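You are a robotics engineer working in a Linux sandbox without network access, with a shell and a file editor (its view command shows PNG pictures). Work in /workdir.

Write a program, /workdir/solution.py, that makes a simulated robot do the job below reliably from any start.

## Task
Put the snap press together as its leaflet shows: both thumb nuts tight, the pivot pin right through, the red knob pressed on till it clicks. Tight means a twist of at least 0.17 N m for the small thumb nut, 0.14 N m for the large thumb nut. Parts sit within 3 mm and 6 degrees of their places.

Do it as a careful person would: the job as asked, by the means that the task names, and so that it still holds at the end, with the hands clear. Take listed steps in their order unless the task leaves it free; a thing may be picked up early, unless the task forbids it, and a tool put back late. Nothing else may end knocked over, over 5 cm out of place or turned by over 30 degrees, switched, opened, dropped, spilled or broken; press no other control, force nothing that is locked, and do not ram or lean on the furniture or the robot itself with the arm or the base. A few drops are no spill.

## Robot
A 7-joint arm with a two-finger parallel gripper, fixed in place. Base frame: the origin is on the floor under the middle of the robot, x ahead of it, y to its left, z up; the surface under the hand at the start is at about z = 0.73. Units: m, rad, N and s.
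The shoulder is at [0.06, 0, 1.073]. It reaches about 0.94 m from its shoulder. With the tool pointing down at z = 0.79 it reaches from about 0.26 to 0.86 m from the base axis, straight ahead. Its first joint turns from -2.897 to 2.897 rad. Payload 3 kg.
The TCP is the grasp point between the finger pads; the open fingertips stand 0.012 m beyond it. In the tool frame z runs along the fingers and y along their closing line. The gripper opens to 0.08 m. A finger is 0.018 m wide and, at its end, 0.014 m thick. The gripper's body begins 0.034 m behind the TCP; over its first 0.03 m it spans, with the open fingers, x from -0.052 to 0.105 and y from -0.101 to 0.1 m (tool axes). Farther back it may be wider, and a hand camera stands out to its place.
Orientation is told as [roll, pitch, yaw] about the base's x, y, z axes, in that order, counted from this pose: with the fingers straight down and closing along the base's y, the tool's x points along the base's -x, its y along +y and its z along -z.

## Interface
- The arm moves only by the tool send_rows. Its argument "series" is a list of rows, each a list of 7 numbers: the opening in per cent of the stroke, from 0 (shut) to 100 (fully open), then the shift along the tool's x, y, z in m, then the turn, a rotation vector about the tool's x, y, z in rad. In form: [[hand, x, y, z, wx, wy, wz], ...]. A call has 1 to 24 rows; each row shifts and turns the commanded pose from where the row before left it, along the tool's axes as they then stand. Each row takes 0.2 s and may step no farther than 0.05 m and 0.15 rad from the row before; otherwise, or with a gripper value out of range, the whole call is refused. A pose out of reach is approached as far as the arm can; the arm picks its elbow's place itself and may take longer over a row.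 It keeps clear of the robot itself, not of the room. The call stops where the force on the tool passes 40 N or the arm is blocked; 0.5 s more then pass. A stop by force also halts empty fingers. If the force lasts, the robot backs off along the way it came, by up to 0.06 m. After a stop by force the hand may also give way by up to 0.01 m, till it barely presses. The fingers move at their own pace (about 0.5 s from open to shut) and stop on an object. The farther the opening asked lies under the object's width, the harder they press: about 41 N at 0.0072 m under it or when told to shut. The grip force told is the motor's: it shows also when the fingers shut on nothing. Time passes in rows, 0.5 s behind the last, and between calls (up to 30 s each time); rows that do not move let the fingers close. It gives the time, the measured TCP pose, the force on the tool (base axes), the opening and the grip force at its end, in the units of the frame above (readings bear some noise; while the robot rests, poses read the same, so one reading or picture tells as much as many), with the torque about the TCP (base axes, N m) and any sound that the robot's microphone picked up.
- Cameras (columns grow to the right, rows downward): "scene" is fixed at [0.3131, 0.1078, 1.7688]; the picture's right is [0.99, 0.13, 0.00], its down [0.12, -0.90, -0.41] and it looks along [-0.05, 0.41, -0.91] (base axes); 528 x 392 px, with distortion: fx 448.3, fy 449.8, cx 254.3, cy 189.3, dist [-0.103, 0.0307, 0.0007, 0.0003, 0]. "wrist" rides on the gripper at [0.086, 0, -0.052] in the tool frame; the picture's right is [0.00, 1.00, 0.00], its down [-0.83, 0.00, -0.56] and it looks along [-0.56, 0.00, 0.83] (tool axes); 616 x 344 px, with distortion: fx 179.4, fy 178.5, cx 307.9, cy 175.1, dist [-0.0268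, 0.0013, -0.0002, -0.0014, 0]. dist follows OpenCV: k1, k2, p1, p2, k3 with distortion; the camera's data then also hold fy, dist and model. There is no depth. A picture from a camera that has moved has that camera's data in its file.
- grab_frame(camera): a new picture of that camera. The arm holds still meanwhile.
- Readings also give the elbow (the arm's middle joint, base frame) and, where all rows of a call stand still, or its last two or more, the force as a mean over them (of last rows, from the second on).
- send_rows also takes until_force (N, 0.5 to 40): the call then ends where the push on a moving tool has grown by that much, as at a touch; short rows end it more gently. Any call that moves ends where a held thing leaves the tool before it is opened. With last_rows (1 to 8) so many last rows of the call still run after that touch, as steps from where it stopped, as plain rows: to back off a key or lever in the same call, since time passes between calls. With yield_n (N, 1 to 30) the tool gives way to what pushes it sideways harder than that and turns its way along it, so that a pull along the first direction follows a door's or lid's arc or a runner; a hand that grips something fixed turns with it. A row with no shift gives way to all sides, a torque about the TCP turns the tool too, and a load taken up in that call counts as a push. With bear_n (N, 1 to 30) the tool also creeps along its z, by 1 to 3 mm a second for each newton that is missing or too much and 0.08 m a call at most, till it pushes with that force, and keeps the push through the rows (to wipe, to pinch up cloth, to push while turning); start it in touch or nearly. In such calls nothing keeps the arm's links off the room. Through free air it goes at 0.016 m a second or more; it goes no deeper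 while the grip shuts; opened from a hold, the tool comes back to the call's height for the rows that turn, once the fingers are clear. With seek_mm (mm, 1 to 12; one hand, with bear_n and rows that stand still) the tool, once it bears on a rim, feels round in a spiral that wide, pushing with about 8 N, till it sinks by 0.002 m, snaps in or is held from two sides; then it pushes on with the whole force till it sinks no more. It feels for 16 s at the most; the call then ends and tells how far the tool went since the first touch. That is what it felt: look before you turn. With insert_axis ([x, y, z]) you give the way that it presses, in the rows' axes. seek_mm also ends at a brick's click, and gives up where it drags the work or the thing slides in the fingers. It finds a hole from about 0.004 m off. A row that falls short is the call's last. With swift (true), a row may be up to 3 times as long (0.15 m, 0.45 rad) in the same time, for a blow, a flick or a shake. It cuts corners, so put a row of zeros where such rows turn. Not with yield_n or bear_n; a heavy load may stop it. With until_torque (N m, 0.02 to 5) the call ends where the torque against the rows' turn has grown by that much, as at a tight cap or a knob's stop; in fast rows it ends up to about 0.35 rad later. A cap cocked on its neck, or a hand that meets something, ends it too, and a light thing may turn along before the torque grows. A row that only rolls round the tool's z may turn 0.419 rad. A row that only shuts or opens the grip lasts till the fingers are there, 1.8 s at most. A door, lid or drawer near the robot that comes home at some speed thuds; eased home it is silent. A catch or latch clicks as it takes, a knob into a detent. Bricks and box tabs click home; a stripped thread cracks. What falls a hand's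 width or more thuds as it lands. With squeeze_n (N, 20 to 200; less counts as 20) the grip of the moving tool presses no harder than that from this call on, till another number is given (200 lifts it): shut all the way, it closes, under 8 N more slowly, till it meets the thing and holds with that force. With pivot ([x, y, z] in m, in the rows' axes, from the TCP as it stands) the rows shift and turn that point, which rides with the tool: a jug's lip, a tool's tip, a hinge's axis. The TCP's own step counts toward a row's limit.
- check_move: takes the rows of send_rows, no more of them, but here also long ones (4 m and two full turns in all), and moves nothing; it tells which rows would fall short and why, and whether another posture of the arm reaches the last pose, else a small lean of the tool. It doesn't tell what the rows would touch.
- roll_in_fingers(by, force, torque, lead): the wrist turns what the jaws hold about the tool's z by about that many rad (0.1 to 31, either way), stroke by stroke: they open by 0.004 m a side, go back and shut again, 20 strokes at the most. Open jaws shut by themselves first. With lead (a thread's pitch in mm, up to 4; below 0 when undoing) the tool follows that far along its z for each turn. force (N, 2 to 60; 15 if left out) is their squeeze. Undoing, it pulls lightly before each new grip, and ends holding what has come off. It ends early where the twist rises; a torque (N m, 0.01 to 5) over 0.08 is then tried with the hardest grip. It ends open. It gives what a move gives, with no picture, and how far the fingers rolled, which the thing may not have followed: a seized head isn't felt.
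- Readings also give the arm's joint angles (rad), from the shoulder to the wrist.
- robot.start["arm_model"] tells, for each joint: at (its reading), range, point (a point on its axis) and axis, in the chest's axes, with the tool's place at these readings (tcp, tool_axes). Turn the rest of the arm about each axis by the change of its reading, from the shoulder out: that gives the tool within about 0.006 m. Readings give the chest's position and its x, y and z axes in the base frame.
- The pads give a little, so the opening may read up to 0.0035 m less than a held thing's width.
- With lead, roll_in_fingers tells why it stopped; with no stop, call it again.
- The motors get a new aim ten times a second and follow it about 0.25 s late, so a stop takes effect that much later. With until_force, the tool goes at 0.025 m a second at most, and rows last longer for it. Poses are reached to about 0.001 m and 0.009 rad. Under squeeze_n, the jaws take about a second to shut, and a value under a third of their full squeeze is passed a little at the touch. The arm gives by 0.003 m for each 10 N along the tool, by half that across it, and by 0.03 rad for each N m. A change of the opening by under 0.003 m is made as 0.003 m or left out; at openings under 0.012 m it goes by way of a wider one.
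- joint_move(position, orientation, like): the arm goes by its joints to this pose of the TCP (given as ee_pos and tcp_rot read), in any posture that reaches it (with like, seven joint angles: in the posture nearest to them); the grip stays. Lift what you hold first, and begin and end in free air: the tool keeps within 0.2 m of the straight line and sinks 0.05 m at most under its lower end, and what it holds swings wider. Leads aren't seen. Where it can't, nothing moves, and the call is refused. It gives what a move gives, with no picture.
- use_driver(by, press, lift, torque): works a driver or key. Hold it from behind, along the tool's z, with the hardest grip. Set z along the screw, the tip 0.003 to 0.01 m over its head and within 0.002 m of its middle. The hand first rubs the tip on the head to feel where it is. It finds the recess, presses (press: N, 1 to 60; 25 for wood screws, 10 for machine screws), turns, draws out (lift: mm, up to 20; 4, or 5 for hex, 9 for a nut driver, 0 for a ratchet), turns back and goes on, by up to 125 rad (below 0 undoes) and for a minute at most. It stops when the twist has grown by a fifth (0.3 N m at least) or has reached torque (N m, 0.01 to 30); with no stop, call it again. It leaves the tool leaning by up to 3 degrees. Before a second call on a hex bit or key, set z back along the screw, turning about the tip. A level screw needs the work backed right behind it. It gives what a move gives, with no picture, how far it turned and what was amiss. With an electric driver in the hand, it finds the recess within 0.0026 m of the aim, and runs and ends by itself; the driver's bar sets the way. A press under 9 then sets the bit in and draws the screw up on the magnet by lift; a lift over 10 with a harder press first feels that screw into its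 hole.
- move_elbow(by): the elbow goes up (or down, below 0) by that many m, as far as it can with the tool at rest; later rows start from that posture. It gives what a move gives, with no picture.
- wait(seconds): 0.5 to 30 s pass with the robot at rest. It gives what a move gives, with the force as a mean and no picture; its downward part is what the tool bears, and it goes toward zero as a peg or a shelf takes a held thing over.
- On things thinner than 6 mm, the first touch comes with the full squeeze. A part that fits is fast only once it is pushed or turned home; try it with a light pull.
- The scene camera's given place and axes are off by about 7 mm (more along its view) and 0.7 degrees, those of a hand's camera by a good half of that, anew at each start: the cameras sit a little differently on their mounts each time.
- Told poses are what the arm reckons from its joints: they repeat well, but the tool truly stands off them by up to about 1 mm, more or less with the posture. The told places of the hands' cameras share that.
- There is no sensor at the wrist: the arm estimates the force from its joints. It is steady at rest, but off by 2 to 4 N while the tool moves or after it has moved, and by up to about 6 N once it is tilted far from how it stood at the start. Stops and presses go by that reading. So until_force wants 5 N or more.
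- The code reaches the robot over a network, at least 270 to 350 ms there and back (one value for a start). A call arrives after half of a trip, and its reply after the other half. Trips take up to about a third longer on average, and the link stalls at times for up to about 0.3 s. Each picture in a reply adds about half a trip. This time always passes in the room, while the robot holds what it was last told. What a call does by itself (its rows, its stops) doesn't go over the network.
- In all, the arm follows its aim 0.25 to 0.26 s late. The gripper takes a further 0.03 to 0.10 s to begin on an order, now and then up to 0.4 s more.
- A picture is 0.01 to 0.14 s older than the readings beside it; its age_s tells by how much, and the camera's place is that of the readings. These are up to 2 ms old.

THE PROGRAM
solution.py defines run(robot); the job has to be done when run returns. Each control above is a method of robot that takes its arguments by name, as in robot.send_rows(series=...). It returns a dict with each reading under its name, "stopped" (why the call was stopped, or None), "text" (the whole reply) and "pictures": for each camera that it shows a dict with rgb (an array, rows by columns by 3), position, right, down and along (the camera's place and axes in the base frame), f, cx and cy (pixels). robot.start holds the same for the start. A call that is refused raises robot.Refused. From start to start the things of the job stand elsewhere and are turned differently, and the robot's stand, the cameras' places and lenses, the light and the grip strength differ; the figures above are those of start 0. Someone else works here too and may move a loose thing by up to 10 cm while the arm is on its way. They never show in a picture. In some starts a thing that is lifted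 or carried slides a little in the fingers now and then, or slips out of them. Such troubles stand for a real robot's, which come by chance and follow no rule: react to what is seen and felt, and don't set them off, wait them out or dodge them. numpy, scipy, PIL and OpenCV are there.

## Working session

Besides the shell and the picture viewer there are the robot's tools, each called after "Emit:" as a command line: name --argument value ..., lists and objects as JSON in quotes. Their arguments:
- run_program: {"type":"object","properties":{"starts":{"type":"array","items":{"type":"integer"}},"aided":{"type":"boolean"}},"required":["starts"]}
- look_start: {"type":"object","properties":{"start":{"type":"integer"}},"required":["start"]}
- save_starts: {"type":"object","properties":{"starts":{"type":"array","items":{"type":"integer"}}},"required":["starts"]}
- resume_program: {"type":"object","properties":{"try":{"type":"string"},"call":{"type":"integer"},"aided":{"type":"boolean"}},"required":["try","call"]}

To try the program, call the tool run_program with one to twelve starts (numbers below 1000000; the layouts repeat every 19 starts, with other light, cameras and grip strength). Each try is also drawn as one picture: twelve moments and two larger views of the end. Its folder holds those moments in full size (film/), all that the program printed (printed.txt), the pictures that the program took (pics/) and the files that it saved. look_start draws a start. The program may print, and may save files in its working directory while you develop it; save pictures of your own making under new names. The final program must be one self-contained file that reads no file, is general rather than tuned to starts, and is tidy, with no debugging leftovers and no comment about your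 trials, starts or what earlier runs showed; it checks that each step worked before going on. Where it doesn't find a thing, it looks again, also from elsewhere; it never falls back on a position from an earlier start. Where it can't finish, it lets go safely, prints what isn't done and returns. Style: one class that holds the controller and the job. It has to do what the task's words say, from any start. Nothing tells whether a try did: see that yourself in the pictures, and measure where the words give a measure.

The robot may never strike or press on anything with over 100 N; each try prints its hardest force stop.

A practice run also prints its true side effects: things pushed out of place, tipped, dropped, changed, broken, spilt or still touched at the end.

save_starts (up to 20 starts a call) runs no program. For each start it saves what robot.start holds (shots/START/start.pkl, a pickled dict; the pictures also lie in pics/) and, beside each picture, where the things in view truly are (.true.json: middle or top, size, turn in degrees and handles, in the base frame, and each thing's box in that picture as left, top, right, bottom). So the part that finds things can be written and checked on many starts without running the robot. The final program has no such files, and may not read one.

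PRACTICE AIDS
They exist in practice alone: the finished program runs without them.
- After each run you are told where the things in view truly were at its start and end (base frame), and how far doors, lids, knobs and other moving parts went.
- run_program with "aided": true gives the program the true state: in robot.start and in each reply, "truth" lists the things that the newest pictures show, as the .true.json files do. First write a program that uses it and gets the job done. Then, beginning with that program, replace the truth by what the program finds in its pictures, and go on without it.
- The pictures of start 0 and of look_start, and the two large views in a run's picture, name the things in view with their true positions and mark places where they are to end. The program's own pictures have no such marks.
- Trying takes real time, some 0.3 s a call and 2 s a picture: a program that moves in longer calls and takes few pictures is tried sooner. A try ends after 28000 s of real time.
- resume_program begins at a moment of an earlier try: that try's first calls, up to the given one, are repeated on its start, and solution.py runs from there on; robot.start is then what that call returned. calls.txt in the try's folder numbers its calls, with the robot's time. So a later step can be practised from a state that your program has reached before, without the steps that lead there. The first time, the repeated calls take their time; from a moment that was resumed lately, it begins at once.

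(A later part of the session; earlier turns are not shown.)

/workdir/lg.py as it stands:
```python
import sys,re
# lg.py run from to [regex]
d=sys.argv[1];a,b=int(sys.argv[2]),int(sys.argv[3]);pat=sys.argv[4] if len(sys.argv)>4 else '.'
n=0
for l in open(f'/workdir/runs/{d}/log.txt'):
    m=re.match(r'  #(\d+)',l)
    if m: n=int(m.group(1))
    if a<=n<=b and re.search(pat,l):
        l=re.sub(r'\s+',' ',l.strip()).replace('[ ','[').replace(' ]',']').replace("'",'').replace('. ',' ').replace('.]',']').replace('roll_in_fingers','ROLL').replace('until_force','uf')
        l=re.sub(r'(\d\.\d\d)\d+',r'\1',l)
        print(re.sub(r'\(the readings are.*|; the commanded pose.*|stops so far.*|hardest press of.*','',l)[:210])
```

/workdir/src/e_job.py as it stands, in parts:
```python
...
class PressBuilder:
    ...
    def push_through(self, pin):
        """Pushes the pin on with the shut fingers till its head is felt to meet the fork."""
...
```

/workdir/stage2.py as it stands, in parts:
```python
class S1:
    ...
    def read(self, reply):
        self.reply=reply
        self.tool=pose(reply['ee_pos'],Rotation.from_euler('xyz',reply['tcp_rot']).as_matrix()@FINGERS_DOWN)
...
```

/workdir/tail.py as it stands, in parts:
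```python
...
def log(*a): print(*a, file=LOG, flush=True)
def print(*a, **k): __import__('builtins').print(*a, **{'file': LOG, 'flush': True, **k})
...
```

Emit:
run_program --starts '[101,102,103,104,105,106,107,108,109,110,111,112]'

```text
start 101: the program ran to its end; ended at 1170 s after 480 calls; force stops 0; side effects: none; picture: runs/037_start101/film.png
truly, at the start (base frame, m): die holder middle [0.284, 0.41, 0.74], turned 37.0 degrees; lower die middle [0.528, 0.348, 0.741], turned -112.0 degrees; hem guide middle [0.321, 0.502, 0.743], turned 106.0 degrees; press head middle [0.268, 0.79, 0.774], turned 62.0 degrees; return spring middle [0.423, 0.463, 0.743], turned 65.0 degrees; press ram middle [0.569, 0.601, 0.772], turned 38.0 degrees; press lever middle [0.543, 0.236, 0.745], turned -154.0 degrees; pivot pin middle [0.702, 0.354, 0.76], turned -30.0 degrees; small thumb nut middle [0.462, 0.413, 0.739], turned 168.0 degrees; large thumb nut middle [0.41, 0.387, 0.739], turned 126.0 degrees; palm knob middle [0.655, 0.475, 0.743], turned 93.0 degrees
truly, at the end (base frame, m): die holder middle [0.524, 0.502, 0.754], turned -83.0 degrees; lower die middle [0.524, 0.502, 0.764], turned -177.0 degrees; press head middle [0.481, 0.545, 0.855], turned -45.0 degrees; return spring middle [0.524, 0.502, 0.85], turned 138.0 degrees; press ram middle [0.524, 0.502, 0.833], turned -21.0 degrees; press lever middle [0.535, 0.49, 0.889], turned -45.0 degrees; pivot pin middle [0.479, 0.539, 0.886], turned -44.0 degrees; small thumb nut middle [0.563, 0.542, 0.765], turned -17.0 degrees; large thumb nut middle [0.442, 0.583, 0.847], turned -136.0 degrees; palm knob middle [0.587, 0.439, 0.905], turned 19.0 degrees; tool stand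 middle [0.679, 0.367, 0.753], turned -30.0 degrees; snap press leaflet middle [0.727, 0.644, 0.863], turned -46.0 degrees; cone seat middle [0.808, 0.225, 0.735], turned -45.0 degrees; cone seat middle [0.871, 0.288, 0.735], turned -45.0 degrees

start 102: the program ran to its end; ended at 989 s after 412 calls; force stops 0; side effects: none; picture: runs/037_start102/film.png
truly, at the start (base frame, m): die holder middle [0.325, 0.653, 0.74], turned -109.0 degrees; lower die middle [0.561, 0.623, 0.741], turned -140.0 degrees; hem guide middle [0.144, 0.632, 0.743], turned 61.0 degrees; press head middle [0.235, 0.81, 0.774], turned -140.0 degrees; return spring middle [0.233, 0.483, 0.743], turned -93.0 degrees; press ram middle [0.557, 0.332, 0.772], turned -160.0 degrees; press lever middle [0.349, 0.413, 0.745], turned 139.0 degrees; pivot pin middle [0.599, 0.405, 0.76], turned -28.0 degrees; small thumb nut middle [0.365, 0.533, 0.739], turned -87.0 degrees; large thumb nut middle [0.436, 0.423, 0.739], turned -160.0 degrees; palm knob middle [0.479, 0.307, 0.743], turned 40.0 degrees
truly, at the end (base frame, m): die holder middle [0.488, 0.538, 0.754], turned 27.0 degrees; hem guide middle [0.524, 0.574, 0.757], turned -44.0 degrees; press head middle [0.446, 0.58, 0.855], turned -45.0 degrees; return spring middle [0.488, 0.537, 0.85], turned 147.0 degrees; press ram middle [0.489, 0.537, 0.833], turned -144.0 degrees; press lever middle [0.5, 0.526, 0.889], turned -45.0 degrees; pivot pin middle [0.443, 0.575, 0.887], turned -46.0 degrees; small thumb nut middle [0.528, 0.577, 0.765], turned -124.0 degrees; large thumb nut middle [0.407, 0.619, 0.847], turned -39.0 degrees; palm knob middle [0.552, 0.473, 0.904], turned 115.0 degrees; tool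 stand middle [0.576, 0.417, 0.753], turned -28.0 degrees; snap press leaflet middle [0.635, 0.735, 0.863], turned -45.0 degrees; cone seat middle [0.772, 0.26, 0.735], turned -45.0 degrees; cone seat middle [0.836, 0.324, 0.735], turned -45.0 degrees

start 103: the program ran to its end; ended at 1009 s after 434 calls; force stops 0; side effects: none; picture: runs/037_start103/film.png
truly, at the start (base frame, m): die holder middle [0.457, 0.063, 0.74], turned -58.0 degrees; lower die middle [0.716, 0.297, 0.741], turned 74.0 degrees; hem guide middle [0.775, 0.134, 0.743], turned 115.0 degrees; press head middle [0.548, 0.255, 0.774], turned -19.0 degrees; return spring middle [0.68, -0.245, 0.743], turned -118.0 degrees; press ram middle [0.619, -0.013, 0.772], turned 80.0 degrees; press lever middle [0.549, -0.225, 0.745], turned 175.0 degrees; pivot pin middle [0.774, -0.231, 0.76], turned -70.0 degrees; small thumb nut middle [0.667, 0.152, 0.739], turned -108.0 degrees; large thumb nut middle [0.544, -0.107, 0.739], turned 6.0 degrees; palm knob middle [0.612, -0.082, 0.743], turned 14.0 degrees
truly, at the end (base frame, m): die holder middle [0.725, -0.065, 0.754], turned -148.0 degrees; lower die middle [0.726, -0.064, 0.764], turned 135.0 degrees; hem guide middle [0.776, -0.065, 0.757], turned -90.0 degrees; press head middle [0.725, -0.005, 0.855], turned -90.0 degrees; return spring middle [0.725, -0.065, 0.85], turned -56.0 degrees; press ram middle [0.725, -0.065, 0.833], turned 95.0 degrees; press lever middle [0.725, -0.082, 0.889], turned -90.0 degrees; pivot pin middle [0.719, -0.007, 0.886], turned -91.0 degrees; small thumb nut middle [0.781, -0.065, 0.765], turned 156.0 degrees; large thumb nut middle [0.725, 0.05, 0.847], turned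 66.0 degrees; palm knob middle [0.725, -0.155, 0.904], turned 73.0 degrees; tool stand middle [0.765, -0.206, 0.753], turned -70.0 degrees; snap press leaflet middle [0.969, -0.054, 0.863], turned -88.0 degrees; cone seat middle [0.73, -0.462, 0.735], turned -90.0 degrees; cone seat middle [0.82, -0.462, 0.735], turned -90.0 degrees

start 104: the program ran to its end; ended at 1243 s after 527 calls; force stops 0; side effects: none; picture: runs/037_start104/film.png
truly, at the start (base frame, m): die holder middle [0.584, 0.124, 0.74], turned -28.0 degrees; lower die middle [0.447, -0.081, 0.741], turned -179.0 degrees; hem guide middle [0.704, 0.213, 0.743], turned 6.0 degrees; press head middle [0.75, 0.323, 0.774], turned -8.0 degrees; return spring middle [0.546, 0.029, 0.743], turned -118.0 degrees; press ram middle [0.558, -0.031, 0.772], turned -149.0 degrees; press lever middle [0.662, -0.116, 0.745], turned 2.0 degrees; pivot pin middle [0.604, -0.284, 0.76], turned -129.0 degrees; small thumb nut middle [0.502, 0.054, 0.739], turned -176.0 degrees; large thumb nut middle [0.51, -0.103, 0.739], turned 160.0 degrees; palm knob middle [0.379, -0.101, 0.743], turned -39.0 degrees; tool stand middle [0.62, -0.264, 0.753], turned -129.0 degrees
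truly, at the end (base frame, m): die holder middle [0.675, -0.014, 0.754], turned -59.0 degrees; lower die middle [0.675, -0.014, 0.764], turned 151.0 degrees; hem guide middle [0.725, -0.015, 0.757], turned -90.0 degrees; press head middle [0.675, 0.045, 0.855], turned -90.0 degrees; return spring middle [0.676, -0.015, 0.85], turned 88.0 degrees; press ram middle [0.675, -0.015, 0.833], turned 106.0 degrees; press lever middle [0.676, -0.031, 0.889], turned -90.0 degrees; pivot pin middle [0.67, 0.044, 0.886], turned -90.0 degrees; small thumb nut middle [0.731, -0.015, 0.765], turned 176.0 degrees; large thumb nut middle [0.675, 0.1, 0.847], turned -115.0 degrees; palm knob middle [0.676, -0.105, 0.905], turned 36.0 degrees; tool stand middle [0.621, -0.264, 0.753], turned -130.0 degrees; snap press leaflet middle [0.915, 0.059, 0.863], turned -88.0 degrees; cone seat middle [0.68, -0.412, 0.735], turned -90.0 degrees; cone seat middle [0.77, -0.412, 0.735], turned -90.0 degrees

start 105: the program ran to its end; ended at 1765 s after 686 calls; force stops 0; side effects: none; picture: runs/037_start105/film.png
truly, at the start (base frame, m): die holder middle [0.331, 0.63, 0.74], turned -85.0 degrees; lower die middle [0.467, 0.373, 0.741], turned 61.0 degrees; hem guide middle [0.22, 0.667, 0.743], turned 137.0 degrees; press head middle [0.33, 0.733, 0.774], turned -39.0 degrees; return spring middle [0.459, 0.706, 0.743], turned 9.0 degrees; press ram middle [0.756, 0.308, 0.772], turned 167.0 degrees; press lever middle [0.53, 0.261, 0.745], turned -131.0 degrees; pivot pin middle [0.762, 0.406, 0.76], turned -26.0 degrees; small thumb nut middle [0.43, 0.404, 0.739], turned 148.0 degrees; large thumb nut middle [0.361, 0.308, 0.739], turned -27.0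 degrees; palm knob middle [0.604, 0.431, 0.743], turned 90.0 degrees
truly, at the end (base frame, m): die holder middle [0.524, 0.502, 0.754], turned -70.0 degrees; lower die middle [0.523, 0.502, 0.764], turned 87.0 degrees; hem guide middle [0.56, 0.538, 0.757], turned -45.0 degrees; press head middle [0.481, 0.545, 0.855], turned -45.0 degrees; return spring middle [0.524, 0.501, 0.849], turned 130.0 degrees; press ram middle [0.524, 0.502, 0.833], turned 53.0 degrees; press lever middle [0.535, 0.49, 0.889], turned -45.0 degrees; pivot pin middle [0.478, 0.539, 0.886], turned -45.0 degrees; small thumb nut middle [0.563, 0.542, 0.765], turned 126.0 degrees; large thumb nut middle [0.442, 0.583, 0.847], turned 76.0 degrees; palm knob middle [0.587, 0.438, 0.905], turned -147.0 degrees; tool stand middle [0.739, 0.417, 0.753], turned -26.0 degrees; snap press leaflet middle [0.716, 0.669, 0.863], turned -46.0 degrees; cone seat middle [0.808, 0.225, 0.735], turned -45.0 degrees; cone seat middle [0.871, 0.288, 0.735], turned -45.0 degrees

start 106: the program ran to its end; ended at 1005 s after 448 calls; force stops 0; side effects: none; picture: runs/037_start106/film.png
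truly, at the start (base frame, m): die holder middle [0.176, 0.515, 0.74], turned 80.0 degrees; lower die middle [0.41, 0.508, 0.741], turned 61.0 degrees; hem guide middle [0.161, 0.654, 0.743], turned -103.0 degrees; press head middle [0.402, 0.667, 0.774], turned -103.0 degrees; return spring middle [0.533, 0.331, 0.743], turned 150.0 degrees; press ram middle [0.751, 0.421, 0.772], turned 82.0 degrees; press lever middle [0.682, 0.208, 0.745], turned 136.0 degrees; pivot pin middle [0.672, 0.327, 0.76], turned -33.0 degrees; small thumb nut middle [0.398, 0.456, 0.739], turned 62.0 degrees; large thumb nut middle [0.472, 0.394, 0.739], turned -169.0 degrees; palm knob middle [0.415, 0.269, 0.743], turned 7.0 degrees; tool stand middle [0.65, 0.342, 0.753], turned -33.0 degrees
truly, at the end (base frame, m): die holder middle [0.559, 0.467, 0.754], turned -56.0 degrees; hem guide middle [0.595, 0.503, 0.757], turned -45.0 degrees; press head middle [0.516, 0.509, 0.855], turned -45.0 degrees; press ram middle [0.559, 0.466, 0.833], turned 158.0 degrees; press lever middle [0.57, 0.454, 0.889], turned -46.0 degrees; pivot pin middle [0.514, 0.504, 0.887], turned -45.0 degrees; small thumb nut middle [0.598, 0.506, 0.765], turned 26.0 degrees; large thumb nut middle [0.477, 0.548, 0.847], turned -139.0 degrees; palm knob middle [0.621, 0.401, 0.904], turned 82.0 degrees; tool stand middle [0.65, 0.342, 0.753], turned -33.0 degrees; snap press leaflet middle [0.667, 0.69, 0.863], turned -42.0 degrees; cone seat middle [0.843, 0.189, 0.735], turned -45.0 degrees; cone seat middle [0.907, 0.253, 0.735], turned -45.0 degrees

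start 107: the program ran to its end; ended at 934 s after 424 calls; force stops 0; side effects: none; picture: runs/037_start107/film.png
truly, at the start (base frame, m): die holder middle [0.525, 0.031, 0.74], turned 118.0 degrees; lower die middle [0.509, 0.224, 0.741], turned -57.0 degrees; hem guide middle [0.497, 0.114, 0.743], turned -83.0 degrees; press head middle [0.692, 0.258, 0.774], turned -69.0 degrees; return spring middle [0.582, 0.048, 0.743], turned -129.0 degrees; press ram middle [0.579, -0.197, 0.772], turned 53.0 degrees; press lever middle [0.503, -0.277, 0.745], turned 176.0 degrees; pivot pin middle [0.676, -0.291, 0.76], turned -107.0 degrees; small thumb nut middle [0.58, 0.166, 0.739], turned 65.0 degrees; large thumb nut middle [0.492, -0.131, 0.739], turned 29.0 degrees; palm knob middle [0.652, -0.154, 0.743], turned -1.0 degrees
truly, at the end (base frame, m): die holder middle [0.675, -0.064, 0.754], turned 57.0 degrees; hem guide middle [0.726, -0.065, 0.757], turned -90.0 degrees; press head middle [0.675, -0.005, 0.855], turned -90.0 degrees; return spring middle [0.675, -0.066, 0.85], turned 156.0 degrees; press ram middle [0.675, -0.065, 0.833], turned 83.0 degrees; press lever middle [0.674, -0.082, 0.889], turned -90.0 degrees; pivot pin middle [0.669, -0.007, 0.887], turned -90.0 degrees; small thumb nut middle [0.731, -0.065, 0.765], turned 48.0 degrees; large thumb nut middle [0.675, 0.05, 0.847], turned 104.0 degrees; palm knob middle [0.674, -0.155, 0.904], turned -1.0 degrees; tool stand middle [0.684, -0.266, 0.753], turned -107.0 degrees; snap press leaflet middle [0.919, -0.035, 0.863], turned -94.0 degrees; cone seat middle [0.68, -0.462, 0.735], turned -90.0 degrees

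start 108: the program ran to its end; ended at 895 s after 398 calls; force stops 0; side effects: none; picture: runs/037_start108/film.png
truly, at the start (base frame, m): die holder middle [0.598, 0.577, 0.74], turned 157.0 degrees; lower die middle [0.335, 0.489, 0.741], turned 154.0 degrees; hem guide middle [0.307, 0.358, 0.743], turned 30.0 degrees; press head middle [0.438, 0.59, 0.774], turned 19.0 degrees; return spring middle [0.487, 0.213, 0.743], turned 55.0 degrees; press ram middle [0.863, 0.278, 0.772], turned -89.0 degrees; press lever middle [0.671, 0.266, 0.745], turned -57.0 degrees; pivot pin middle [0.802, 0.246, 0.76], turned -39.0 degrees; small thumb nut middle [0.415, 0.361, 0.739], turned -129.0 degrees; large thumb nut middle [0.487, 0.365, 0.739], turned -41.0 degrees; palm knob middle [0.591, 0.213, 0.743], turned 3.0 degrees; cone holder middle [0.81, 0.018, 0.75], turned -45.0 degrees
truly, at the end (base frame, m): die holder middle [0.594, 0.431, 0.754], turned -68.0 degrees; hem guide middle [0.63, 0.467, 0.757], turned -45.0 degrees; press head middle [0.552, 0.474, 0.855], turned -45.0 degrees; return spring middle [0.595, 0.432, 0.85], turned 11.0 degrees; press ram middle [0.595, 0.431, 0.833], turned -13.0 degrees; press lever middle [0.606, 0.419, 0.889], turned -45.0 degrees; pivot pin middle [0.549, 0.468, 0.887], turned -45.0 degrees; small thumb nut middle [0.634, 0.471, 0.765], turned -152.0 degrees; large thumb nut middle [0.513, 0.513, 0.847], turned 6.0 degrees; palm knob middle [0.658, 0.367, 0.904], turned 93.0 degrees; tool stand middle [0.782, 0.262, 0.753], turned -39.0 degrees; snap press leaflet middle [0.742, 0.628, 0.863], turned -45.0 degrees; cone seat middle [0.878, 0.154, 0.735], turned -45.0 degrees;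 cone seat middle [0.942, 0.218, 0.735], turned -45.0 degrees

start 109: the program ran to its end; ended at 1542 s after 654 calls; force stops 0; side effects: none; picture: runs/037_start109/film.png
truly, at the start (base frame, m): die holder middle [0.292, 0.754, 0.74], turned -48.0 degrees; lower die middle [0.456, 0.575, 0.741], turned 30.0 degrees; hem guide middle [0.339, 0.538, 0.743], turned -135.0 degrees; press head middle [0.432, 0.679, 0.774], turned -159.0 degrees; return spring middle [0.596, 0.654, 0.743], turned -152.0 degrees; press ram middle [0.76, 0.258, 0.772], turned 9.0 degrees; press lever middle [0.593, 0.313, 0.745], turned 92.0 degrees; pivot pin middle [0.733, 0.35, 0.76], turned -40.0 degrees; small thumb nut middle [0.501, 0.38, 0.739], turned -57.0 degrees; large thumb nut middle [0.448, 0.496, 0.739], turned 45.0 degrees; palm knob middle [0.672, 0.243, 0.743], turned -35.0 degrees
truly, at the end (base frame, m): die holder middle [0.63, 0.467, 0.754], turned -18.0 degrees; lower die middle [0.63, 0.467, 0.764], turned 165.0 degrees; hem guide middle [0.666, 0.503, 0.757], turned -45.0 degrees; press head middle [0.587, 0.509, 0.855], turned -45.0 degrees; return spring middle [0.63, 0.466, 0.85], turned 57.0 degrees; press ram middle [0.63, 0.466, 0.833], turned -62.0 degrees; press lever middle [0.641, 0.455, 0.889], turned -45.0 degrees; pivot pin middle [0.584, 0.504, 0.887], turned -45.0 degrees; small thumb nut middle [0.669, 0.506, 0.765], turned 133.0 degrees; large thumb nut middle [0.548, 0.548, 0.847], turned 30.0 degrees; palm knob middle [0.693, 0.402, 0.905], turned 65.0 degrees; tool stand middle [0.713, 0.367, 0.753], turned -40.0 degrees; snap press leaflet middle [0.787, 0.645, 0.863], turned -46.0 degrees; cone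 seat middle [0.914, 0.189, 0.735], turned -45.0 degrees; cone seat middle [0.977, 0.253, 0.735], turned -45.0 degrees

start 110: the program ran to its end; ended at 1064 s after 460 calls; force stops 0; side effects: none; picture: runs/037_start110/film.png
truly, at the start (base frame, m): die holder middle [0.232, 0.518, 0.74], turned -169.0 degrees; lower die middle [0.432, 0.736, 0.741], turned 160.0 degrees; hem guide middle [0.1, 0.591, 0.743], turned 135.0 degrees; press head middle [0.301, 0.7, 0.774], turned 107.0 degrees; return spring middle [0.713, 0.286, 0.743], turned -175.0 degrees; press ram middle [0.525, 0.35, 0.772], turned 127.0 degrees; press lever middle [0.573, 0.377, 0.745], turned -38.0 degrees; pivot pin middle [0.663, 0.411, 0.76], turned -47.0 degrees; small thumb nut middle [0.411, 0.479, 0.739], turned -42.0 degrees; large thumb nut middle [0.46, 0.384, 0.739], turned -67.0 degrees; palm knob middle [0.497, 0.271, 0.743], turned 97.0 degrees
truly, at the end (base frame, m): die holder middle [0.488, 0.538, 0.754], turned 71.0 degrees; hem guide middle [0.524, 0.574, 0.757], turned -45.0 degrees; press head middle [0.446, 0.58, 0.855], turned -45.0 degrees; press ram middle [0.488, 0.537, 0.833], turned -143.0 degrees; press lever middle [0.5, 0.526, 0.889], turned -45.0 degrees; pivot pin middle [0.443, 0.575, 0.887], turned -45.0 degrees; small thumb nut middle [0.528, 0.577, 0.765], turned -112.0 degrees; large thumb nut middle [0.407, 0.619, 0.847], turned 74.0 degrees; palm knob middle [0.552, 0.474, 0.904], turned -175.0 degrees; tool stand middle [0.645, 0.429, 0.753], turned -47.0 degrees; snap press leaflet middle [0.635, 0.734, 0.863], turned -45.0 degrees; cone seat middle [0.772, 0.26, 0.735], turned -45.0 degrees; cone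 seat middle [0.836, 0.324, 0.735], turned -45.0 degrees

start 111: the program ran to its end; ended at 1184 s after 484 calls; force stops 0; side effects: none; picture: runs/037_start111/film.png
truly, at the start (base frame, m): die holder middle [0.248, 0.508, 0.74], turned 13.0 degrees; lower die middle [0.514, 0.412, 0.741], turned 48.0 degrees; hem guide middle [0.294, 0.616, 0.743], turned 162.0 degrees; press head middle [0.158, 0.609, 0.774], turned -37.0 degrees; return spring middle [0.644, 0.475, 0.743], turned 32.0 degrees; press ram middle [0.53, 0.632, 0.772], turned 139.0 degrees; press lever middle [0.748, 0.453, 0.745], turned -43.0 degrees; pivot pin middle [0.711, 0.396, 0.76], turned -41.0 degrees; small thumb nut middle [0.405, 0.441, 0.739], turned 87.0 degrees; large thumb nut middle [0.372, 0.383, 0.739], turned -6.0 degrees; palm knob middle [0.55, 0.316, 0.743], turned -168.0 degrees; cone holder middle [0.739, 0.088, 0.75], turned -45.0 degrees; cone holder middle [0.787, 0.04, 0.75], turned -45.0 degrees; cone holder middle [0.835, -0.008, 0.75], turned -45.0 degrees
truly, at the end (base frame, m): die holder middle [0.524, 0.502, 0.754], turned -61.0 degrees; hem guide middle [0.559, 0.539, 0.757], turned -45.0 degrees; press head middle [0.481, 0.545, 0.855], turned -45.0 degrees; press ram middle [0.524, 0.502, 0.833], turned 80.0 degrees; press lever middle [0.535, 0.49, 0.889], turned -45.0 degrees; pivot pin middle [0.478, 0.539, 0.887], turned -45.0 degrees; small thumb nut middle [0.563, 0.542, 0.765], turned -126.0 degrees; large thumb nut middle [0.442, 0.583, 0.847], turned 40.0 degrees; palm knob middle [0.587, 0.438, 0.904], turned -122.0 degrees; tool stand middle [0.691, 0.414, 0.753], turned -41.0 degrees; snap press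 leaflet middle [0.696, 0.679, 0.863], turned -45.0 degrees; cone seat middle [0.808, 0.225, 0.735], turned -45.0 degrees; cone seat middle [0.871, 0.288, 0.735], turned -45.0 degrees

start 112: the program ran to its end; ended at 964 s after 436 calls; force stops 0; side effects: none; picture: runs/037_start112/film.png
truly, at the start (base frame, m): die holder middle [0.34, 0.791, 0.74], turned 27.0 degrees; lower die middle [0.439, 0.667, 0.741], turned -171.0 degrees; hem guide middle [0.315, 0.671, 0.743], turned -35.0 degrees; press head middle [0.315, 0.49, 0.774], turned 151.0 degrees; return spring middle [0.707, 0.337, 0.743], turned -49.0 degrees; press ram middle [0.621, 0.428, 0.772], turned -104.0 degrees; press lever middle [0.695, 0.493, 0.745], turned 86.0 degrees; pivot pin middle [0.846, 0.37, 0.76], turned -22.0 degrees; small thumb nut middle [0.487, 0.464, 0.739], turned 146.0 degrees; large thumb nut middle [0.469, 0.321, 0.739], turned 40.0 degrees; palm knob middle [0.458, 0.398, 0.743], turned -178.0 degrees
truly, at the end (base frame, m): die holder middle [0.594, 0.502, 0.754], turned -139.0 degrees; hem guide middle [0.63, 0.538, 0.757], turned -45.0 degrees; press head middle [0.552, 0.545, 0.855], turned -45.0 degrees; return spring middle [0.595, 0.502, 0.85], turned 11.0 degrees; press ram middle [0.594, 0.502, 0.833], turned -88.0 degrees; press lever middle [0.606, 0.49, 0.889], turned -45.0 degrees; pivot pin middle [0.549, 0.54, 0.887], turned -45.0 degrees; small thumb nut middle [0.634, 0.542, 0.765], turned 81.0 degrees; large thumb nut middle [0.513, 0.583, 0.847], turned 175.0 degrees; palm knob middle [0.657, 0.438, 0.904], turned -103.0 degrees; tool stand middle [0.822, 0.38, 0.753], turned -22.0 degrees; snap press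 leaflet middle [0.742, 0.699, 0.863], turned -45.0 degrees; cone seat middle [0.878, 0.225, 0.735], turned -45.0 degrees
```

```bash
cd /workdir; for d in runs/037_*; do echo "-- ${d#runs/037_} $(grep -E '^Setback|^Not done|^The press' $d/log.txt | cut -c1-110 | uniq -c | tr -s ' ' | tr '\n' ';')"; done; for s in 105 109; do grep -E '^==|^Setback' runs/037_start$s/log.txt | sed 's/ state / /; s/== //' | tr '\n' ';'; echo; done
```

```text
-- start101  1 Setback: the lower die slipped out of the fingers; 1 The press is put together.;
-- start102  1 The press is put together.;
-- start103  1 Setback: the lower die is not where it was; 1 The press is put together.;
-- start104  1 Setback: the die holder does not go home; 1 Setback: the die holder slipped out of the fingers; 1 Setback: the large thumb nut is not where it was; 1 The press is put together.;
-- start105  1 Setback: the palm knob is not where it was; 2 Setback: the press head slipped out of the fingers; 1 Setback: the large thumb nut slipped out of the fingers; 1 Setback: the return spring does not go home; 1 Setback: the press ram slipped out of the fingers; 1 Setback: the pivot pin is not where it was; 1 The press is put together.;
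-- start106  2 Setback: the pivot pin is not right through; 1 The press is put together.;
-- start107  1 The press is put together.;
-- start108  1 The press is put together.;
-- start109  1 Setback: the hem guide slipped out of the fingers; 1 Setback: the return spring does not go home; 2 Setback: the palm knob does not click; 1 The press is put together.;
-- start110  2 Setback: the large thumb nut slipped out of the fingers; 1 The press is put together.;
-- start111  1 The press is put together.;
-- start112  1 The press is put together.;
park palm knob  32;Setback: the palm knob is not where it was;recover  35;find palm knob 37;fit die holder 46;fit lower die 67;fit hem guide 88;fit small thumb nut 110;tighten small thumb nut 131;fit press head 188;Setback: the press head slipped out of the fingers;recover  198;find press head 200;fit press head 209;Setback: the press head slipped out of the fingers;recover  219;find press head 221;fit press head 230;park press head  230;roll_over press head  247;fit large thumb nut 281;Setback: the large thumb nut slipped out of the fingers;recover  291;find large thumb nut 293;fit large thumb nut 302;park large thumb nut  307;tighten large thumb nut 349;fit return spring 412;Setback: the return spring does not go home;recover  447;find return spring 454;fit return spring 463;fit press ram 485;Setback: the press ram slipped out of the fingers;recover  495;find press ram 500;fit press ram 547;park press ram  547;fit press lever 588;fit pivot pin 612;Setback: the pivot pin is not where it was;recover  615;find pivot pin 620;fit pivot pin 629;push_through pivot pin 651;fit palm knob 655;press_on  673;end 686;
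park return spring  32;fit die holder 49;fit lower die 72;fit hem guide 94;Setback: the hem guide slipped out of the fingers;recover  104;find hem guide 106;fit hem guide 116;park hem guide  116;fit small thumb nut 154;tighten small thumb nut 175;fit press head 252;fit large thumb nut 274;tighten large thumb nut 295;fit return spring 361;Setback: the return spring does not go home;recover  396;find return spring 403;fit return spring 413;fit press ram 435;fit press lever 457;fit pivot pin 481;push_through pivot pin 503;fit palm knob 507;press_on  531;Setback: the palm knob does not click;recover  545;find palm knob 555;fit palm knob 564;press_on  585;Setback: the palm knob does not click;recover  599;find palm knob 609;fit palm knob 618;press_on  642;end 654;
```

```bash
cd /workdir && python3 lg.py 037_start109 361 403 | cut -c1-140 | sed -n 1,70p; echo; python3 lg.py 037_start109 520 546 | cut -c1-140
```

```text
#362 t915 24 p=[202.72 -236.05 78.65] F=[3.4 -0.8 -2.3] Tz=-0.08 w=28.9/0
#363 t917 6 p=[260.99 -279.6 62.99] F=[3.3 -1.2 -1.3] Tz=0.01 w=28.9/0
fit return spring s=0.76 d(tool)=[0.48 1.07 -0.01] r=[0 -0 -0] -> [260.84 -280.31 -1][0.2 0.1 -90.2]
colour 0.95
track return spring
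#366 t920 2 p=[261.36 -279.78 46.79] F=[1.6 -2.1 1.4] Tz=0.07 w=28.9/0
#367 t922 7 {uf: 7} p=[261.17 -280.21 21.69] F=[2 -1.1 -0.6] Tz=-0.05 w=28.9/0
advance -> -0.0
fit return spring s=0.59 d(tool)=[0.01 0.13 -0.01] r=[0 -0 -0] -> [260.93 -280.4 -0.99][0.2 0.1 -90.2]
colour 0.98
track return spring
#370 t926 3 p=[261.24 -280.14 21.79] F=[1.8 -1.3 -1.1] Tz=-0.05 w=19.0/28
#371 t928 3 p=[261.28 -280 51.59] F=[0.9 0.1 0.9] Tz=-0.11 w=19.0/28
#372 t934 24 p=[1.41 0.29 159.57] F=[2 -1.7 -2.1] Tz=0.06 w=19.0/28
refit return spring s=0.42 d=[-0.04 -0.12 -0.26] r=[-0 0 0] -> [0.79 0.61 136.85][-0.1 0.3 -149.9] 0.4s
register 0.78 [-0.9 0.1 -0.3]
fit press head s=0.55 d(tool)=[0.22 -0.23 -0.04] r=[0 -0 0.1] -> [0.43 -0.21 79.92][0 0 0]
#375 t938 2 p=[0.16 0.48 140.07] F=[3 -1.5 0.2] Tz=0.09 w=19.0/28
refit return spring s=0.52 MOVED from 0.44 d=[0.89 -0.31 10.61] r=[-0 -0.2 0] -> [-0.41 0.76 106.7][-0.6 -0.1 -149.9] 0.5s
register 0.81 [-0.9 0.3 -0.3]
fit press head s=0.59 d(tool)=[0.32 -0.06 0.03] r=[-0 -0 -0.1] -> [0.47 -0.16 79.83][0 0 0.2]
#378 t941 1 p=[-0.27 -1.09 147.26] F=[3.2 0.6 -0.4] Tz=-0.02 w=19.0/28
#379 t944 10 {uf: 8} p=[0.1 -0.41 129.76] F=[0.8 0.5 2.4] Tz=0.14 w=19.0/28
advance -> -11.0
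#380 t947 8 p=[0.63 -0.78 164.16] F=[2.5 0.2 -1.3] Tz=0.01 w=19.0/28
refit return spring s=0.42 d=[0.01 -0.09 0.12] r=[-0 0 0] -> [0.23 -0.02 130.67][0.3 0.1 -149.9] 0.4s
register 0.79 [-0.9 0.2 -0.2]
fit press head s=0.55 d(tool)=[0.2 -0.26 -0] r=[0 -0 0.1] -> [0.42 -0.17 79.89][0 0 0]
#383 t950 1 p=[-0.28 -0.39 151.66] F=[1.6 -0.5 0.2] Tz=0.05 w=19.0/28
refit return spring s=0.43 d=[0 0.06 0.04] r=[-0 0 0] -> [-0.34 0.09 118.13][0.3 0.1 -149.9] 0.6s
register 0.77 [-0.9 0.2 -0.4]
fit press head s=0.57 d(tool)=[0.11 -0.19 -0.04] r=[0 -0 0] -> [0.32 -0.14 79.93][0 0 0.1]
#386 t954 1 p=[-0.13 -0.53 148.16] F=[0.4 -1.7 -1.7] Tz=0.07 w=19.0/28
#387 t957 10 {uf: 8} p=[-0.4 -0.2 129.56] F=[0.5 -0.4 1.2] Tz=0.08 w=19.0/28
advance -> -11.4
#388 t960 8 p=[-0.01 -0.99 163.56] F=[2.3 -0.1 -0.9] Tz=-0.02 w=19.0/28
refit return spring s=0.43 d=[0.01 -0.09 0.16] r=[0 0 -0] -> [-0.34 -0.28 129.97][0.3 0.1 -149.9] 0.5s
register 0.78 [-0.9 0.1 -0.3]
fit press head s=0.59 d(tool)=[0.18 -0.24 -0.03] r=[0 -0 0.2] -> [0.4 -0.26 79.92][0 0 -0.1]
#391 t964 1 p=[-0.35 -0.61 151.56] F=[1.8 -0.7 -0.3] Tz=0.06 w=19.0/28
refit return spring s=0.44 d=[-0.02 0.05 0.01] r=[0 0 -0] -> [-0.35 -0.15 117.86][0.3 0 -149.9] 0.4s
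register 0.78 [-0.9 0.1 -0.4]
fit press head s=0.59 d(tool)=[0.17 -0.12 -0.04] r=[0 -0 -0.1] -> [0.36 -0.13 79.92][0 0 0.2]
#394 t967 1 p=[0.36 -0.6 148.26] F=[1.6 -0.6 -1.5] Tz=-0.04 w=19.0/28
#395 t970 10 {uf: 8} p=[0.52 -0.55 129.66] F=[3 -1.9 0.4] Tz=0.09 w=19.0/28
advance -> -11.5
#396 t973 8 p=[0.35 -0.07 164.46] F=[3.6 0.2 1.4] Tz=-0.05 w=19.0/28
!! fit return spring the return spring does not go home
!! work the return spring does not go home
Setback: the return spring does not go home
== recover state 396
#397 t978 24 p=[260.49 -281.51 62.19] F=[2.5 -0.1 -1.8] Tz=0.07 w=19.0/28
refit return spring s=0.40 d=[-0.09 0.6 -0.47] r=[-0 0 0] -> [259.95 -282.08 29.17][-0.3 -0.1 -90.7] 0.4s
#400 t983 7 {uf: 7} p=[260.66 -280.46 38.19] F=[1.3 -0.2 -1.6] Tz=0.09 w=19.0/28
advance -> 0.1
#401 t988 18 {uf: 6} p=[260.25 -279.85 21.59] F=[1.6 -0.6 -0.9] Tz=0.11 w=19.0/28 stopped in row 18: TOUCH
advance -> -10.5
#402 t990 3 p=[260.32 -279.78 21.59] F=[1.6 -0.8 -1.3] Tz=0.11 w=28.9/0
#403 t991 3 p=[260.64 -280.65 56.39] F=[2.3 -1.6 -0.3] Tz=0.02 w=28.9/0
== find return spring state 403

#520 t1258 2 p=[91.04 -0.54 199.65] F=[1.2 -0.6 -1.5] Tz=0.16 w=31.9/28
refit palm knob s=0.48 MOVED from 0.33 d=[-0.03 0.11 2.85] r=[-0 -0.1 -0] -> [90 -0.13 175.38][-0.7 2.2 -30.3] 0.4s
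register 0.79 [-0.3 0.1 -0.1]
fit press lever s=0.96 d(tool)=[-0.58 0.36 0.32] r=[-0.1 0.7 0.3] -> [-58.88 0.71 146.78][-0.2 2 -0.3]
#523 t1261 1 p=[91.04 -0.54 199.75] F=[0.8 -0.6 -1.7] Tz=0.17 w=31.9/28
#524 t1263 13 {uf: 8} p=[91.96 0.38 196.05] F=[3.2 0.1 -1.3] Tz=-0.03 w=31.9/28 stopped in row 5: TOUCH
advance -> 10.2
refit palm knob s=0.42 d=[0.07 0.06 -0.01] r=[-0 -0 -0] -> [89.88 0.82 171.8][-0.4 2 -30.4] 0.4s
register 0.77 [-0.2 0.1 -0.1]
fit press lever s=0.95 d(tool)=[-0.83 0.05 0.57] r=[-0.8 1.5 0.2] -> [-58.74 0.52 147.93][-0 3.1 -0.2]
#527 t1268 13 {uf: 10} p=[91.4 0.1 195.35] F=[2.7 0.1 2.5] Tz=0.05 w=31.9/28 stopped in row 5: TOUCH
advance -> 0.2
#528 t1280 3 {bear_n: 12, seek_mm: 3, insert_axis: [-0.02, -0.00, 0.99]} p=[93.03 1.04 186.45] F=[2.5 -0.4 1.5] Tz=-0.07 w=31.9/28 stopped i
refit palm knob s=0.39 d=[0.06 0.11 0.03] r=[-0 -0 -0] -> [91.78 1.35 162.08][-1.1 2.2 -30.3] 0.4s
register 0.76 [-0.3 -0.2 -0.1]
fit press lever s=0.94 d(tool)=[-2.15 1.01 1.09] r=[-0.6 2 -1.1] -> [-58.14 0.19 147.73][-0.3 3.4 1.1]
#531 t1285 9 {uf: 10} p=[93.11 2.1 186.05] F=[0.8 -1.1 3.5] Tz=0.08 w=31.9/28 stopped in row 6: TOUCH
advance -> 0.6
== press_on state 531
#532 t1286 3 p=[93.18 2.04 185.15] F=[0.9 -1.4 4.6] Tz=0.09 w=31.9/28
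#533 t1288 3 p=[93.39 2.11 184.55] F=[1.5 -1.4 8.2] Tz=0.10 w=31.9/28
#534 t1289 3 p=[93.39 2.11 184.15] F=[2.9 -0.8 10.2] Tz=0.10 w=31.9/28
#535 t1291 3 p=[93.25 2.25 183.85] F=[2.9 -0.8 11.9] Tz=0.10 w=31.9/28
#536 t1292 3 p=[93.32 2.32 183.45] F=[3.1 -0 13.3] Tz=0.07 w=31.9/28
#537 t1294 3 p=[93.39 3.1 182.86] F=[1.7 -0.8 18.4] Tz=0.09 w=31.9/28
#538 t1295 3 p=[93.54 3.24 182.56] F=[2 -0.3 19.5] Tz=0.07 w=31.9/28
#539 t1297 3 p=[93.68 3.1 182.16] F=[1.7 0.2 21.9] Tz=0.10 w=31.9/28
#540 t1298 3 p=[93.75 3.74 181.86] F=[0.8 -2.1 25.4] Tz=0.06 w=31.9/28
#541 t1300 3 p=[93.89 3.6 181.46] F=[1.4 -1.1 26.3] Tz=0.03 w=31.9/28
#542 t1301 3 p=[94.03 4.17 180.86] F=[2.5 -1.5 28.9] Tz=0.06 w=31.9/28
#543 t1303 3 p=[93.82 4.24 180.26] F=[2.4 -3 32.3] Tz=0.17 w=31.9/28
#544 t1305 10 p=[93.4 3.95 182.16] F=[3.2 0.9 9.6] Tz=-0.02 w=31.9/28
#545 t1307 5 p=[92.11 3.35 197.06] F=[1.7 0.1 -1.8] Tz=0.04 w=31.9/28
!! press_on the palm knob does not click
!! fit palm knob the palm knob does not click
!! work the palm knob does not click
Setback: the palm knob does not click
== recover state 545
#546 t1311 15 p=[186.68 -128.18 49.81] F=[1.2 -1.8 -1.1] Tz=0.08 w=31.9/28
refit palm knob s=0.46 MOVED from 0.38 d=[0.08 -0.27 -1.16] r=[-0 -0.2 -0] -> [186.16 -128.09 26.47][0.6 0 45.1] 0.4s
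```

```bash
cd /workdir && awk '/== fit pivot pin/{f=1} /== fit palm knob/{f=0} f' runs/037_start106/log.txt | sed -E 's/ +/ /g' | cut -c1-140 | tail -52
```

```text
 #391 t897 24 {'until_force': 8} p=[-59.94 -30.45 161.7 ] F=[ 1.9 -3.5 2.3] Tz=0.08 w=18.7/26 
 #392 t898 6 {'until_force': 8} p=[-59.94 -30.31 161.8 ] F=[ 2.1 -2.5 1.6] Tz=0.05 w=18.7/26 stopped in row 3: TOUCH 
 advance -> -0.3
 #393 t900 3 p=[-60.43 -29.39 160.9 ] F=[1.3 1. 0.8] Tz=0.03 w=28.9/0 
 #394 t902 3 p=[-60.21 -30.18 196.2 ] F=[0.5 0.4 1.8] Tz=0.09 w=28.9/0 
 register 0.90 [ 0.1 0.1 -0.4]
 refit pivot pin s=0.94 MOVED from 0.25 d=[-0.68 -1.95 -2.63] r=[-0. 0. -0.] -> [-58.21 -21.73 157.62][-68.9 69.5 68.8] 0.4s
 colour 0.97
 seat pivot pin
 inspect -> 2.6
== push_through pivot pin state 396
 #397 t906 8 p=[-60.43 -60.79 161.09] F=[0.6 0.6 0.1] Tz=0.14 w=0.0/20 
 #398 t911 20 {'until_force': 10} p=[-60.85 -43.25 161.29] F=[ 0.4 -7.3 1.8] Tz=0.11 w=0.0/21 
 advance -> -2.3
 #399 t912 1 p=[-60.78 -48.84 161.29] F=[0.8 0.1 0.6] Tz=0.07 w=0.0/20 
 #400 t914 3 p=[-60.63 -49.13 195.99] F=[ 0.4 1.2 -0.5] Tz=-0.07 w=0.0/20 
 !! push_through pivot pin the pivot pin is not right through
 !! work the pivot pin is not right through
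Setback: the pivot pin is not right through
== recover state 400
 #401 t915 3 p=[-60.77 -49.13 195.79] F=[ 0.4 1.1 -0.2] Tz=-0.07 w=0.0/21 
 #402 t917 4 p=[-60.68 -49.78 245.89] F=[0.8 0.2 0.2] Tz=-0.16 w=0.0/20 
 #403 t920 9 p=[ 15.88 -2.6 209.57] F=[ 2. 0.8 -0. ] Tz=0.04 w=80.0/0 
 register 0.89 [-0.1 0. -0.2]
 refit press lever s=0.89 d=[ 0.91 1.77 -0.23] r=[ 0.2 -0.2 0.3] -> [-58.98 0.3 146.36][ 0.2 1.5 -0.3] 0.4s
 colour 0.82
 seat press lever
 inspect -> 1.0
== push_through pivot pin state 405
 #406 t926 11 p=[-60.5 -61.14 160.99] F=[0.1 0.5 0.4] Tz=-0.06 w=0.0/19 
 #407 t931 20 {'until_force': 10} p=[-60.93 -43.32 161.59] F=[-0.6 -7.2 2.4] Tz=0.04 w=0.0/19 
 advance -> -2.2
 #408 t932 1 p=[-61. -49.05 161.19] F=[ 0.4 0.4 -0.4] Tz=0.02 w=0.0/19 
 #409 t934 3 p=[-60.98 -49.48 196.29] F=[ 0.4 1.1 -0.6] Tz=-0.08 w=0.0/19 
 !! push_through pivot pin the pivot pin is not right through
 !! work the pivot pin is not right through
Setback: the pivot pin is not right through
== recover state 409
 #410 t935 3 p=[-61.05 -49.41 195.99] F=[ 0.4 0.7 -0.2] Tz=-0.08 w=0.0/19 
 #411 t937 4 p=[-61.38 -49.78 246.19] F=[-0.1 -0.7 -0.8] Tz=-0.01 w=0.0/19 
 #412 t940 9 p=[ 15.53 -2.67 210.27] F=[0.9 0.9 0.4] Tz=-0.05 w=80.0/0 
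 register 0.89 [-0.1 -0.1 -0.1]
 refit press lever s=0.90 d=[ 1. 1.84 -0.43] r=[ 0. -0.2 0.3] -> [-58.9 0.35 146.21][ 0. 1.5 -0.3] 0.5s
 colour 0.82
 seat press lever
 inspect -> 1.1
== push_through pivot pin state 414
 #415 t946 11 p=[-61.14 -61.35 160.29] F=[1.2 1.3 0.7] Tz=0.08 w=0.0/20 
 #416 t952 20 {'until_force': 10} p=[-61.84 -44.1 160.99] F=[ 0.7 -3.3 0.3] Tz=-0.05 w=0.0/21 stopped in row 20: TOUCH 
 advance -> -1.5
 #417 t953 1 p=[-60.92 -50.96 160.69] F=[2.1 0.4 1. ] Tz=-0.07 w=0.0/21 
 #418 t954 3 p=[-61.33 -51.11 195.19] F=[ 0.5 -0.5 -1. ] Tz=-0.09 w=0.0/21 
```

```bash
cd /workdir && cat > t53.py <<'E'
import glob,re,numpy as np
np.set_printoptions(precision=1,suppress=True,linewidth=200)
push=[];mv=[]
for d in sorted(glob.glob('runs/02[4-7]_*')+glob.glob('runs/03[247]_*')):
    try: L=open(d+'/log.txt').read()
    except: continue
    push+=[float(x) for x in re.findall(r'== push_through.*?advance -> (\S+)',L,re.S)]
    lines=L.split('\n')
    for i,l in enumerate(lines):
        m=re.match(r'\s+refit (.*?) s=(\S+) MOVED from (\S+) d=\[(.*?)\] r=\[(.*?)\]',l)
        if m and not any('colour' in x for x in lines[i+1:i+2]):
            nxt=[x for x in lines[i+1:i+14] if 'advance ->' in x or 'MOVED' in x or '!!' in x]
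            out=[]
            for x in nxt[:2]: out.append(x.split('->')[1].strip() if 'advance' in x else 'MOVED' if 'MOVED' in x else 'err')
            mv.append((m.group(1)[-6:],float(m.group(2)),float(m.group(3)),np.array(m.group(4).split(),float),np.array(m.group(5).split(),float)[1],out,d[5:].replace('start','')))
print(np.sort(push))
for x in sorted(mv,key=lambda x:(x[0],x[1]-x[2])):
    if np.linalg.norm(x[3])>1.5: print(*x)
print(len(mv))
E
python3 t53.py
```

```text
Traceback (most recent call last):
  File "/workdir/t53.py", line 14, in <module>
    for x in nxt[:2]: out.append(x.split('->')[1].strip() if 'advance' in x else 'MOVED' if 'MOVED' in x else 'err')
                                 ~~~~~~~~~~~~~^^^
IndexError: list index out of range
```

```bash
cd /workdir && sed -i "s/if 'advance' in x else/if 'advance ->' in x else/" t53.py && python3 t53.py | cut -c1-1200
```

```text
[-2.3 -2.2 -1.7 -1.5 -1.5 -1.2 -1.1 -1.1 -0.9 -0.9 -0.9 -0.8 -0.8 -0.7 -0.7 -0.7 -0.7 -0.6 -0.6 -0.6 -0.5 -0.5 -0.5 -0.5 -0.5 -0.5 -0.5 -0.4 -0.4 -0.4 -0.4 -0.4 -0.3 -0.3 -0.3 -0.3 -0.3 -0.2 -0.2
 -0.2 -0.2 -0.2 -0.1 -0.1 -0.1 -0.1 -0.1 -0.1 -0.1 -0.1 -0.  -0.  -0.   0.   0.1  0.2  0.2  0.3  0.4]
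 guide 0.49 0.4 [ 0.2 -0.5 -2.7] -0.2 ['-16.8'] 032_83
 guide 0.74 0.64 [ 1.  -0.  -1.5] -2.4 ['0.9'] 037_101
 guide 0.41 0.3 [-0.4 -0.3  5.1] 1.0 ['25.6', 'MOVED'] 032_83
 guide 0.41 0.28 [-0.5  0.1  9.8] 2.0 ['-0.6', 'MOVED'] 032_83
 lever 0.76 0.58 [-0.2  0.2  3.5] -2.1 ['-1.6', '0.0'] 025_55
 lever 0.88 0.69 [-0.   0.3  3.6] 3.6 ['-0.4', '1.2'] 037_104
 lever 0.83 0.56 [ 0.  -0.   2.6] -0.4 ['-0.1', '0.5'] 025_42
er die 0.8 0.64 [0.  0.3 1.7] 0.0 ['-0.4'] 025_56
er die 0.79 0.45 [-1.1  0.8  4.9] 0.3 ['-0.0'] 037_110
m knob 0.83 0.7 [ 1.5 -0.  -1.5] 0.3 ['-0.6'] 032_85
m knob 0.4 0.26 [ 6.2 -0.7  8.6] -0.1 ['-12.8'] 026_58
m knob 0.48 0.33 [-0.   0.1  2.9] -0.1 ['10.2', '0.2'] 037_109
mb nut 0.93 0.23 [-0.   0.2  3.3] -0.9 ['6.3', 'MOVED'] 037_110
ot pin 0.71 0.48 [-0.2 -0.1 -1.6] -0.3 ['2.1', 'MOVED'] 037_103
s head 0.79 0.64 [ 0.2 -0.  -2.3] -0.2 ['21.1', '1.0'] 024_32
s head 0.68 0.52 [0.4 0.1 2.3] 1.8 ['0.6', 'MOVED'] 024_37
s head 0.66 0.44 [0.9 0.  2.1] -2.1 ['1.0'] 024_29
s head 0.73 0.41 [-0.1  0.3  6.8] 1.0 ['-0.5'] 024_30
s head 0.74 0.4 [0.4 0.2 7.3] 2.5 ['MOVED', '21.1'] 024_32
spring 0.49 0.42 [-1.   0.4  4.9] 0.5 ['MOVED', '-6.2'] 025_52
spring 0.43 0.35 [1.4 0.4 7.6] -0.2 ['-6.3', 'MOVED'] 025_52
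spring 0.49 0.41 [0.  0.2 4.2] 1.0 ['-5.9'] 032_84
spring 0.52 0.44 [ 0.9 -0.3 10.6] -0.2 ['-11.0'] 037_109
spring 0.55 0.47 [ 0.1  0.2 -1.5] 1.0 ['MOVED', '-0.1'] 032_87
spring 0.48 0.39 [-0.2 -0.3  2. ] 0.2 ['-5.6', 'err'] 025_52
spring 0.44 0.35 [-1.4  0.1  7.1] -0.9 ['-6.2'] 025_52
spring 0.49 0.39 [ 0.2 -0.4  2.9] 0.5 ['-5.8'] 025_52
spring 0.51 0.41 [1.6 0.2 9.9] -0.3 ['-12.7'] 037_105
spring 0.47 0.36 [-0.2  0.2  2.1] -1.3 ['-6.3'] 025_52
spring 0.5 0.39 [-0.4  0.3 -2.2] 0.6 ['-5.7'] 025_52
spring 0.55 0.44 [-0.  -0.3 -1.6] 0.2 ['0.2'] 025_55
spring 0.54 0.43 [0.5 0.5 4.9] 0.2 ['-5.0', 'MOVED'] 025_57
spring 0.5 0.38 [1.4 0.1 7.6] -0.5 ['MOVED', '-12.7'] 037_105
spring 0.65 0.53 [-0.   0.1 -1.6] 1.9 ['-0.0', 'MOVED'] 037_106
spring 0.54 0.42 [-0.  -0.1 -1.5] -0.3 ['0.1'] 034_93
spring 0.48 0.35 [ 0.   0.  -1.7] 1.3 ['-0.1'] 037_103
spring 0.54 0.41 [0.7 0.2 7.2] 0.6 ['-5.7'] 025_52
spring 0.65 0.51 [ 1.6 -0.1 -1.4] -1.7 ['0.8'] 037_104
spring 0.48 0.33 [-0.2 -0.1 -2.2] -0.6 ['-0.4', '-1.2'] 025_52
spring 0.71 0.55 [-2.   0.6  1.9] -1.4 ['-0.5', '-2.2'] 037_109
spring 0.56 0.39 [ 0.1  0.4 10.2] -0.8 ['MOVED', '-0.4'] 027_73
ss ram 0.67 0.46 [-1.9  1.   3.4] -2.2 ['MOVED', '-0.9'] 037_105
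201
```

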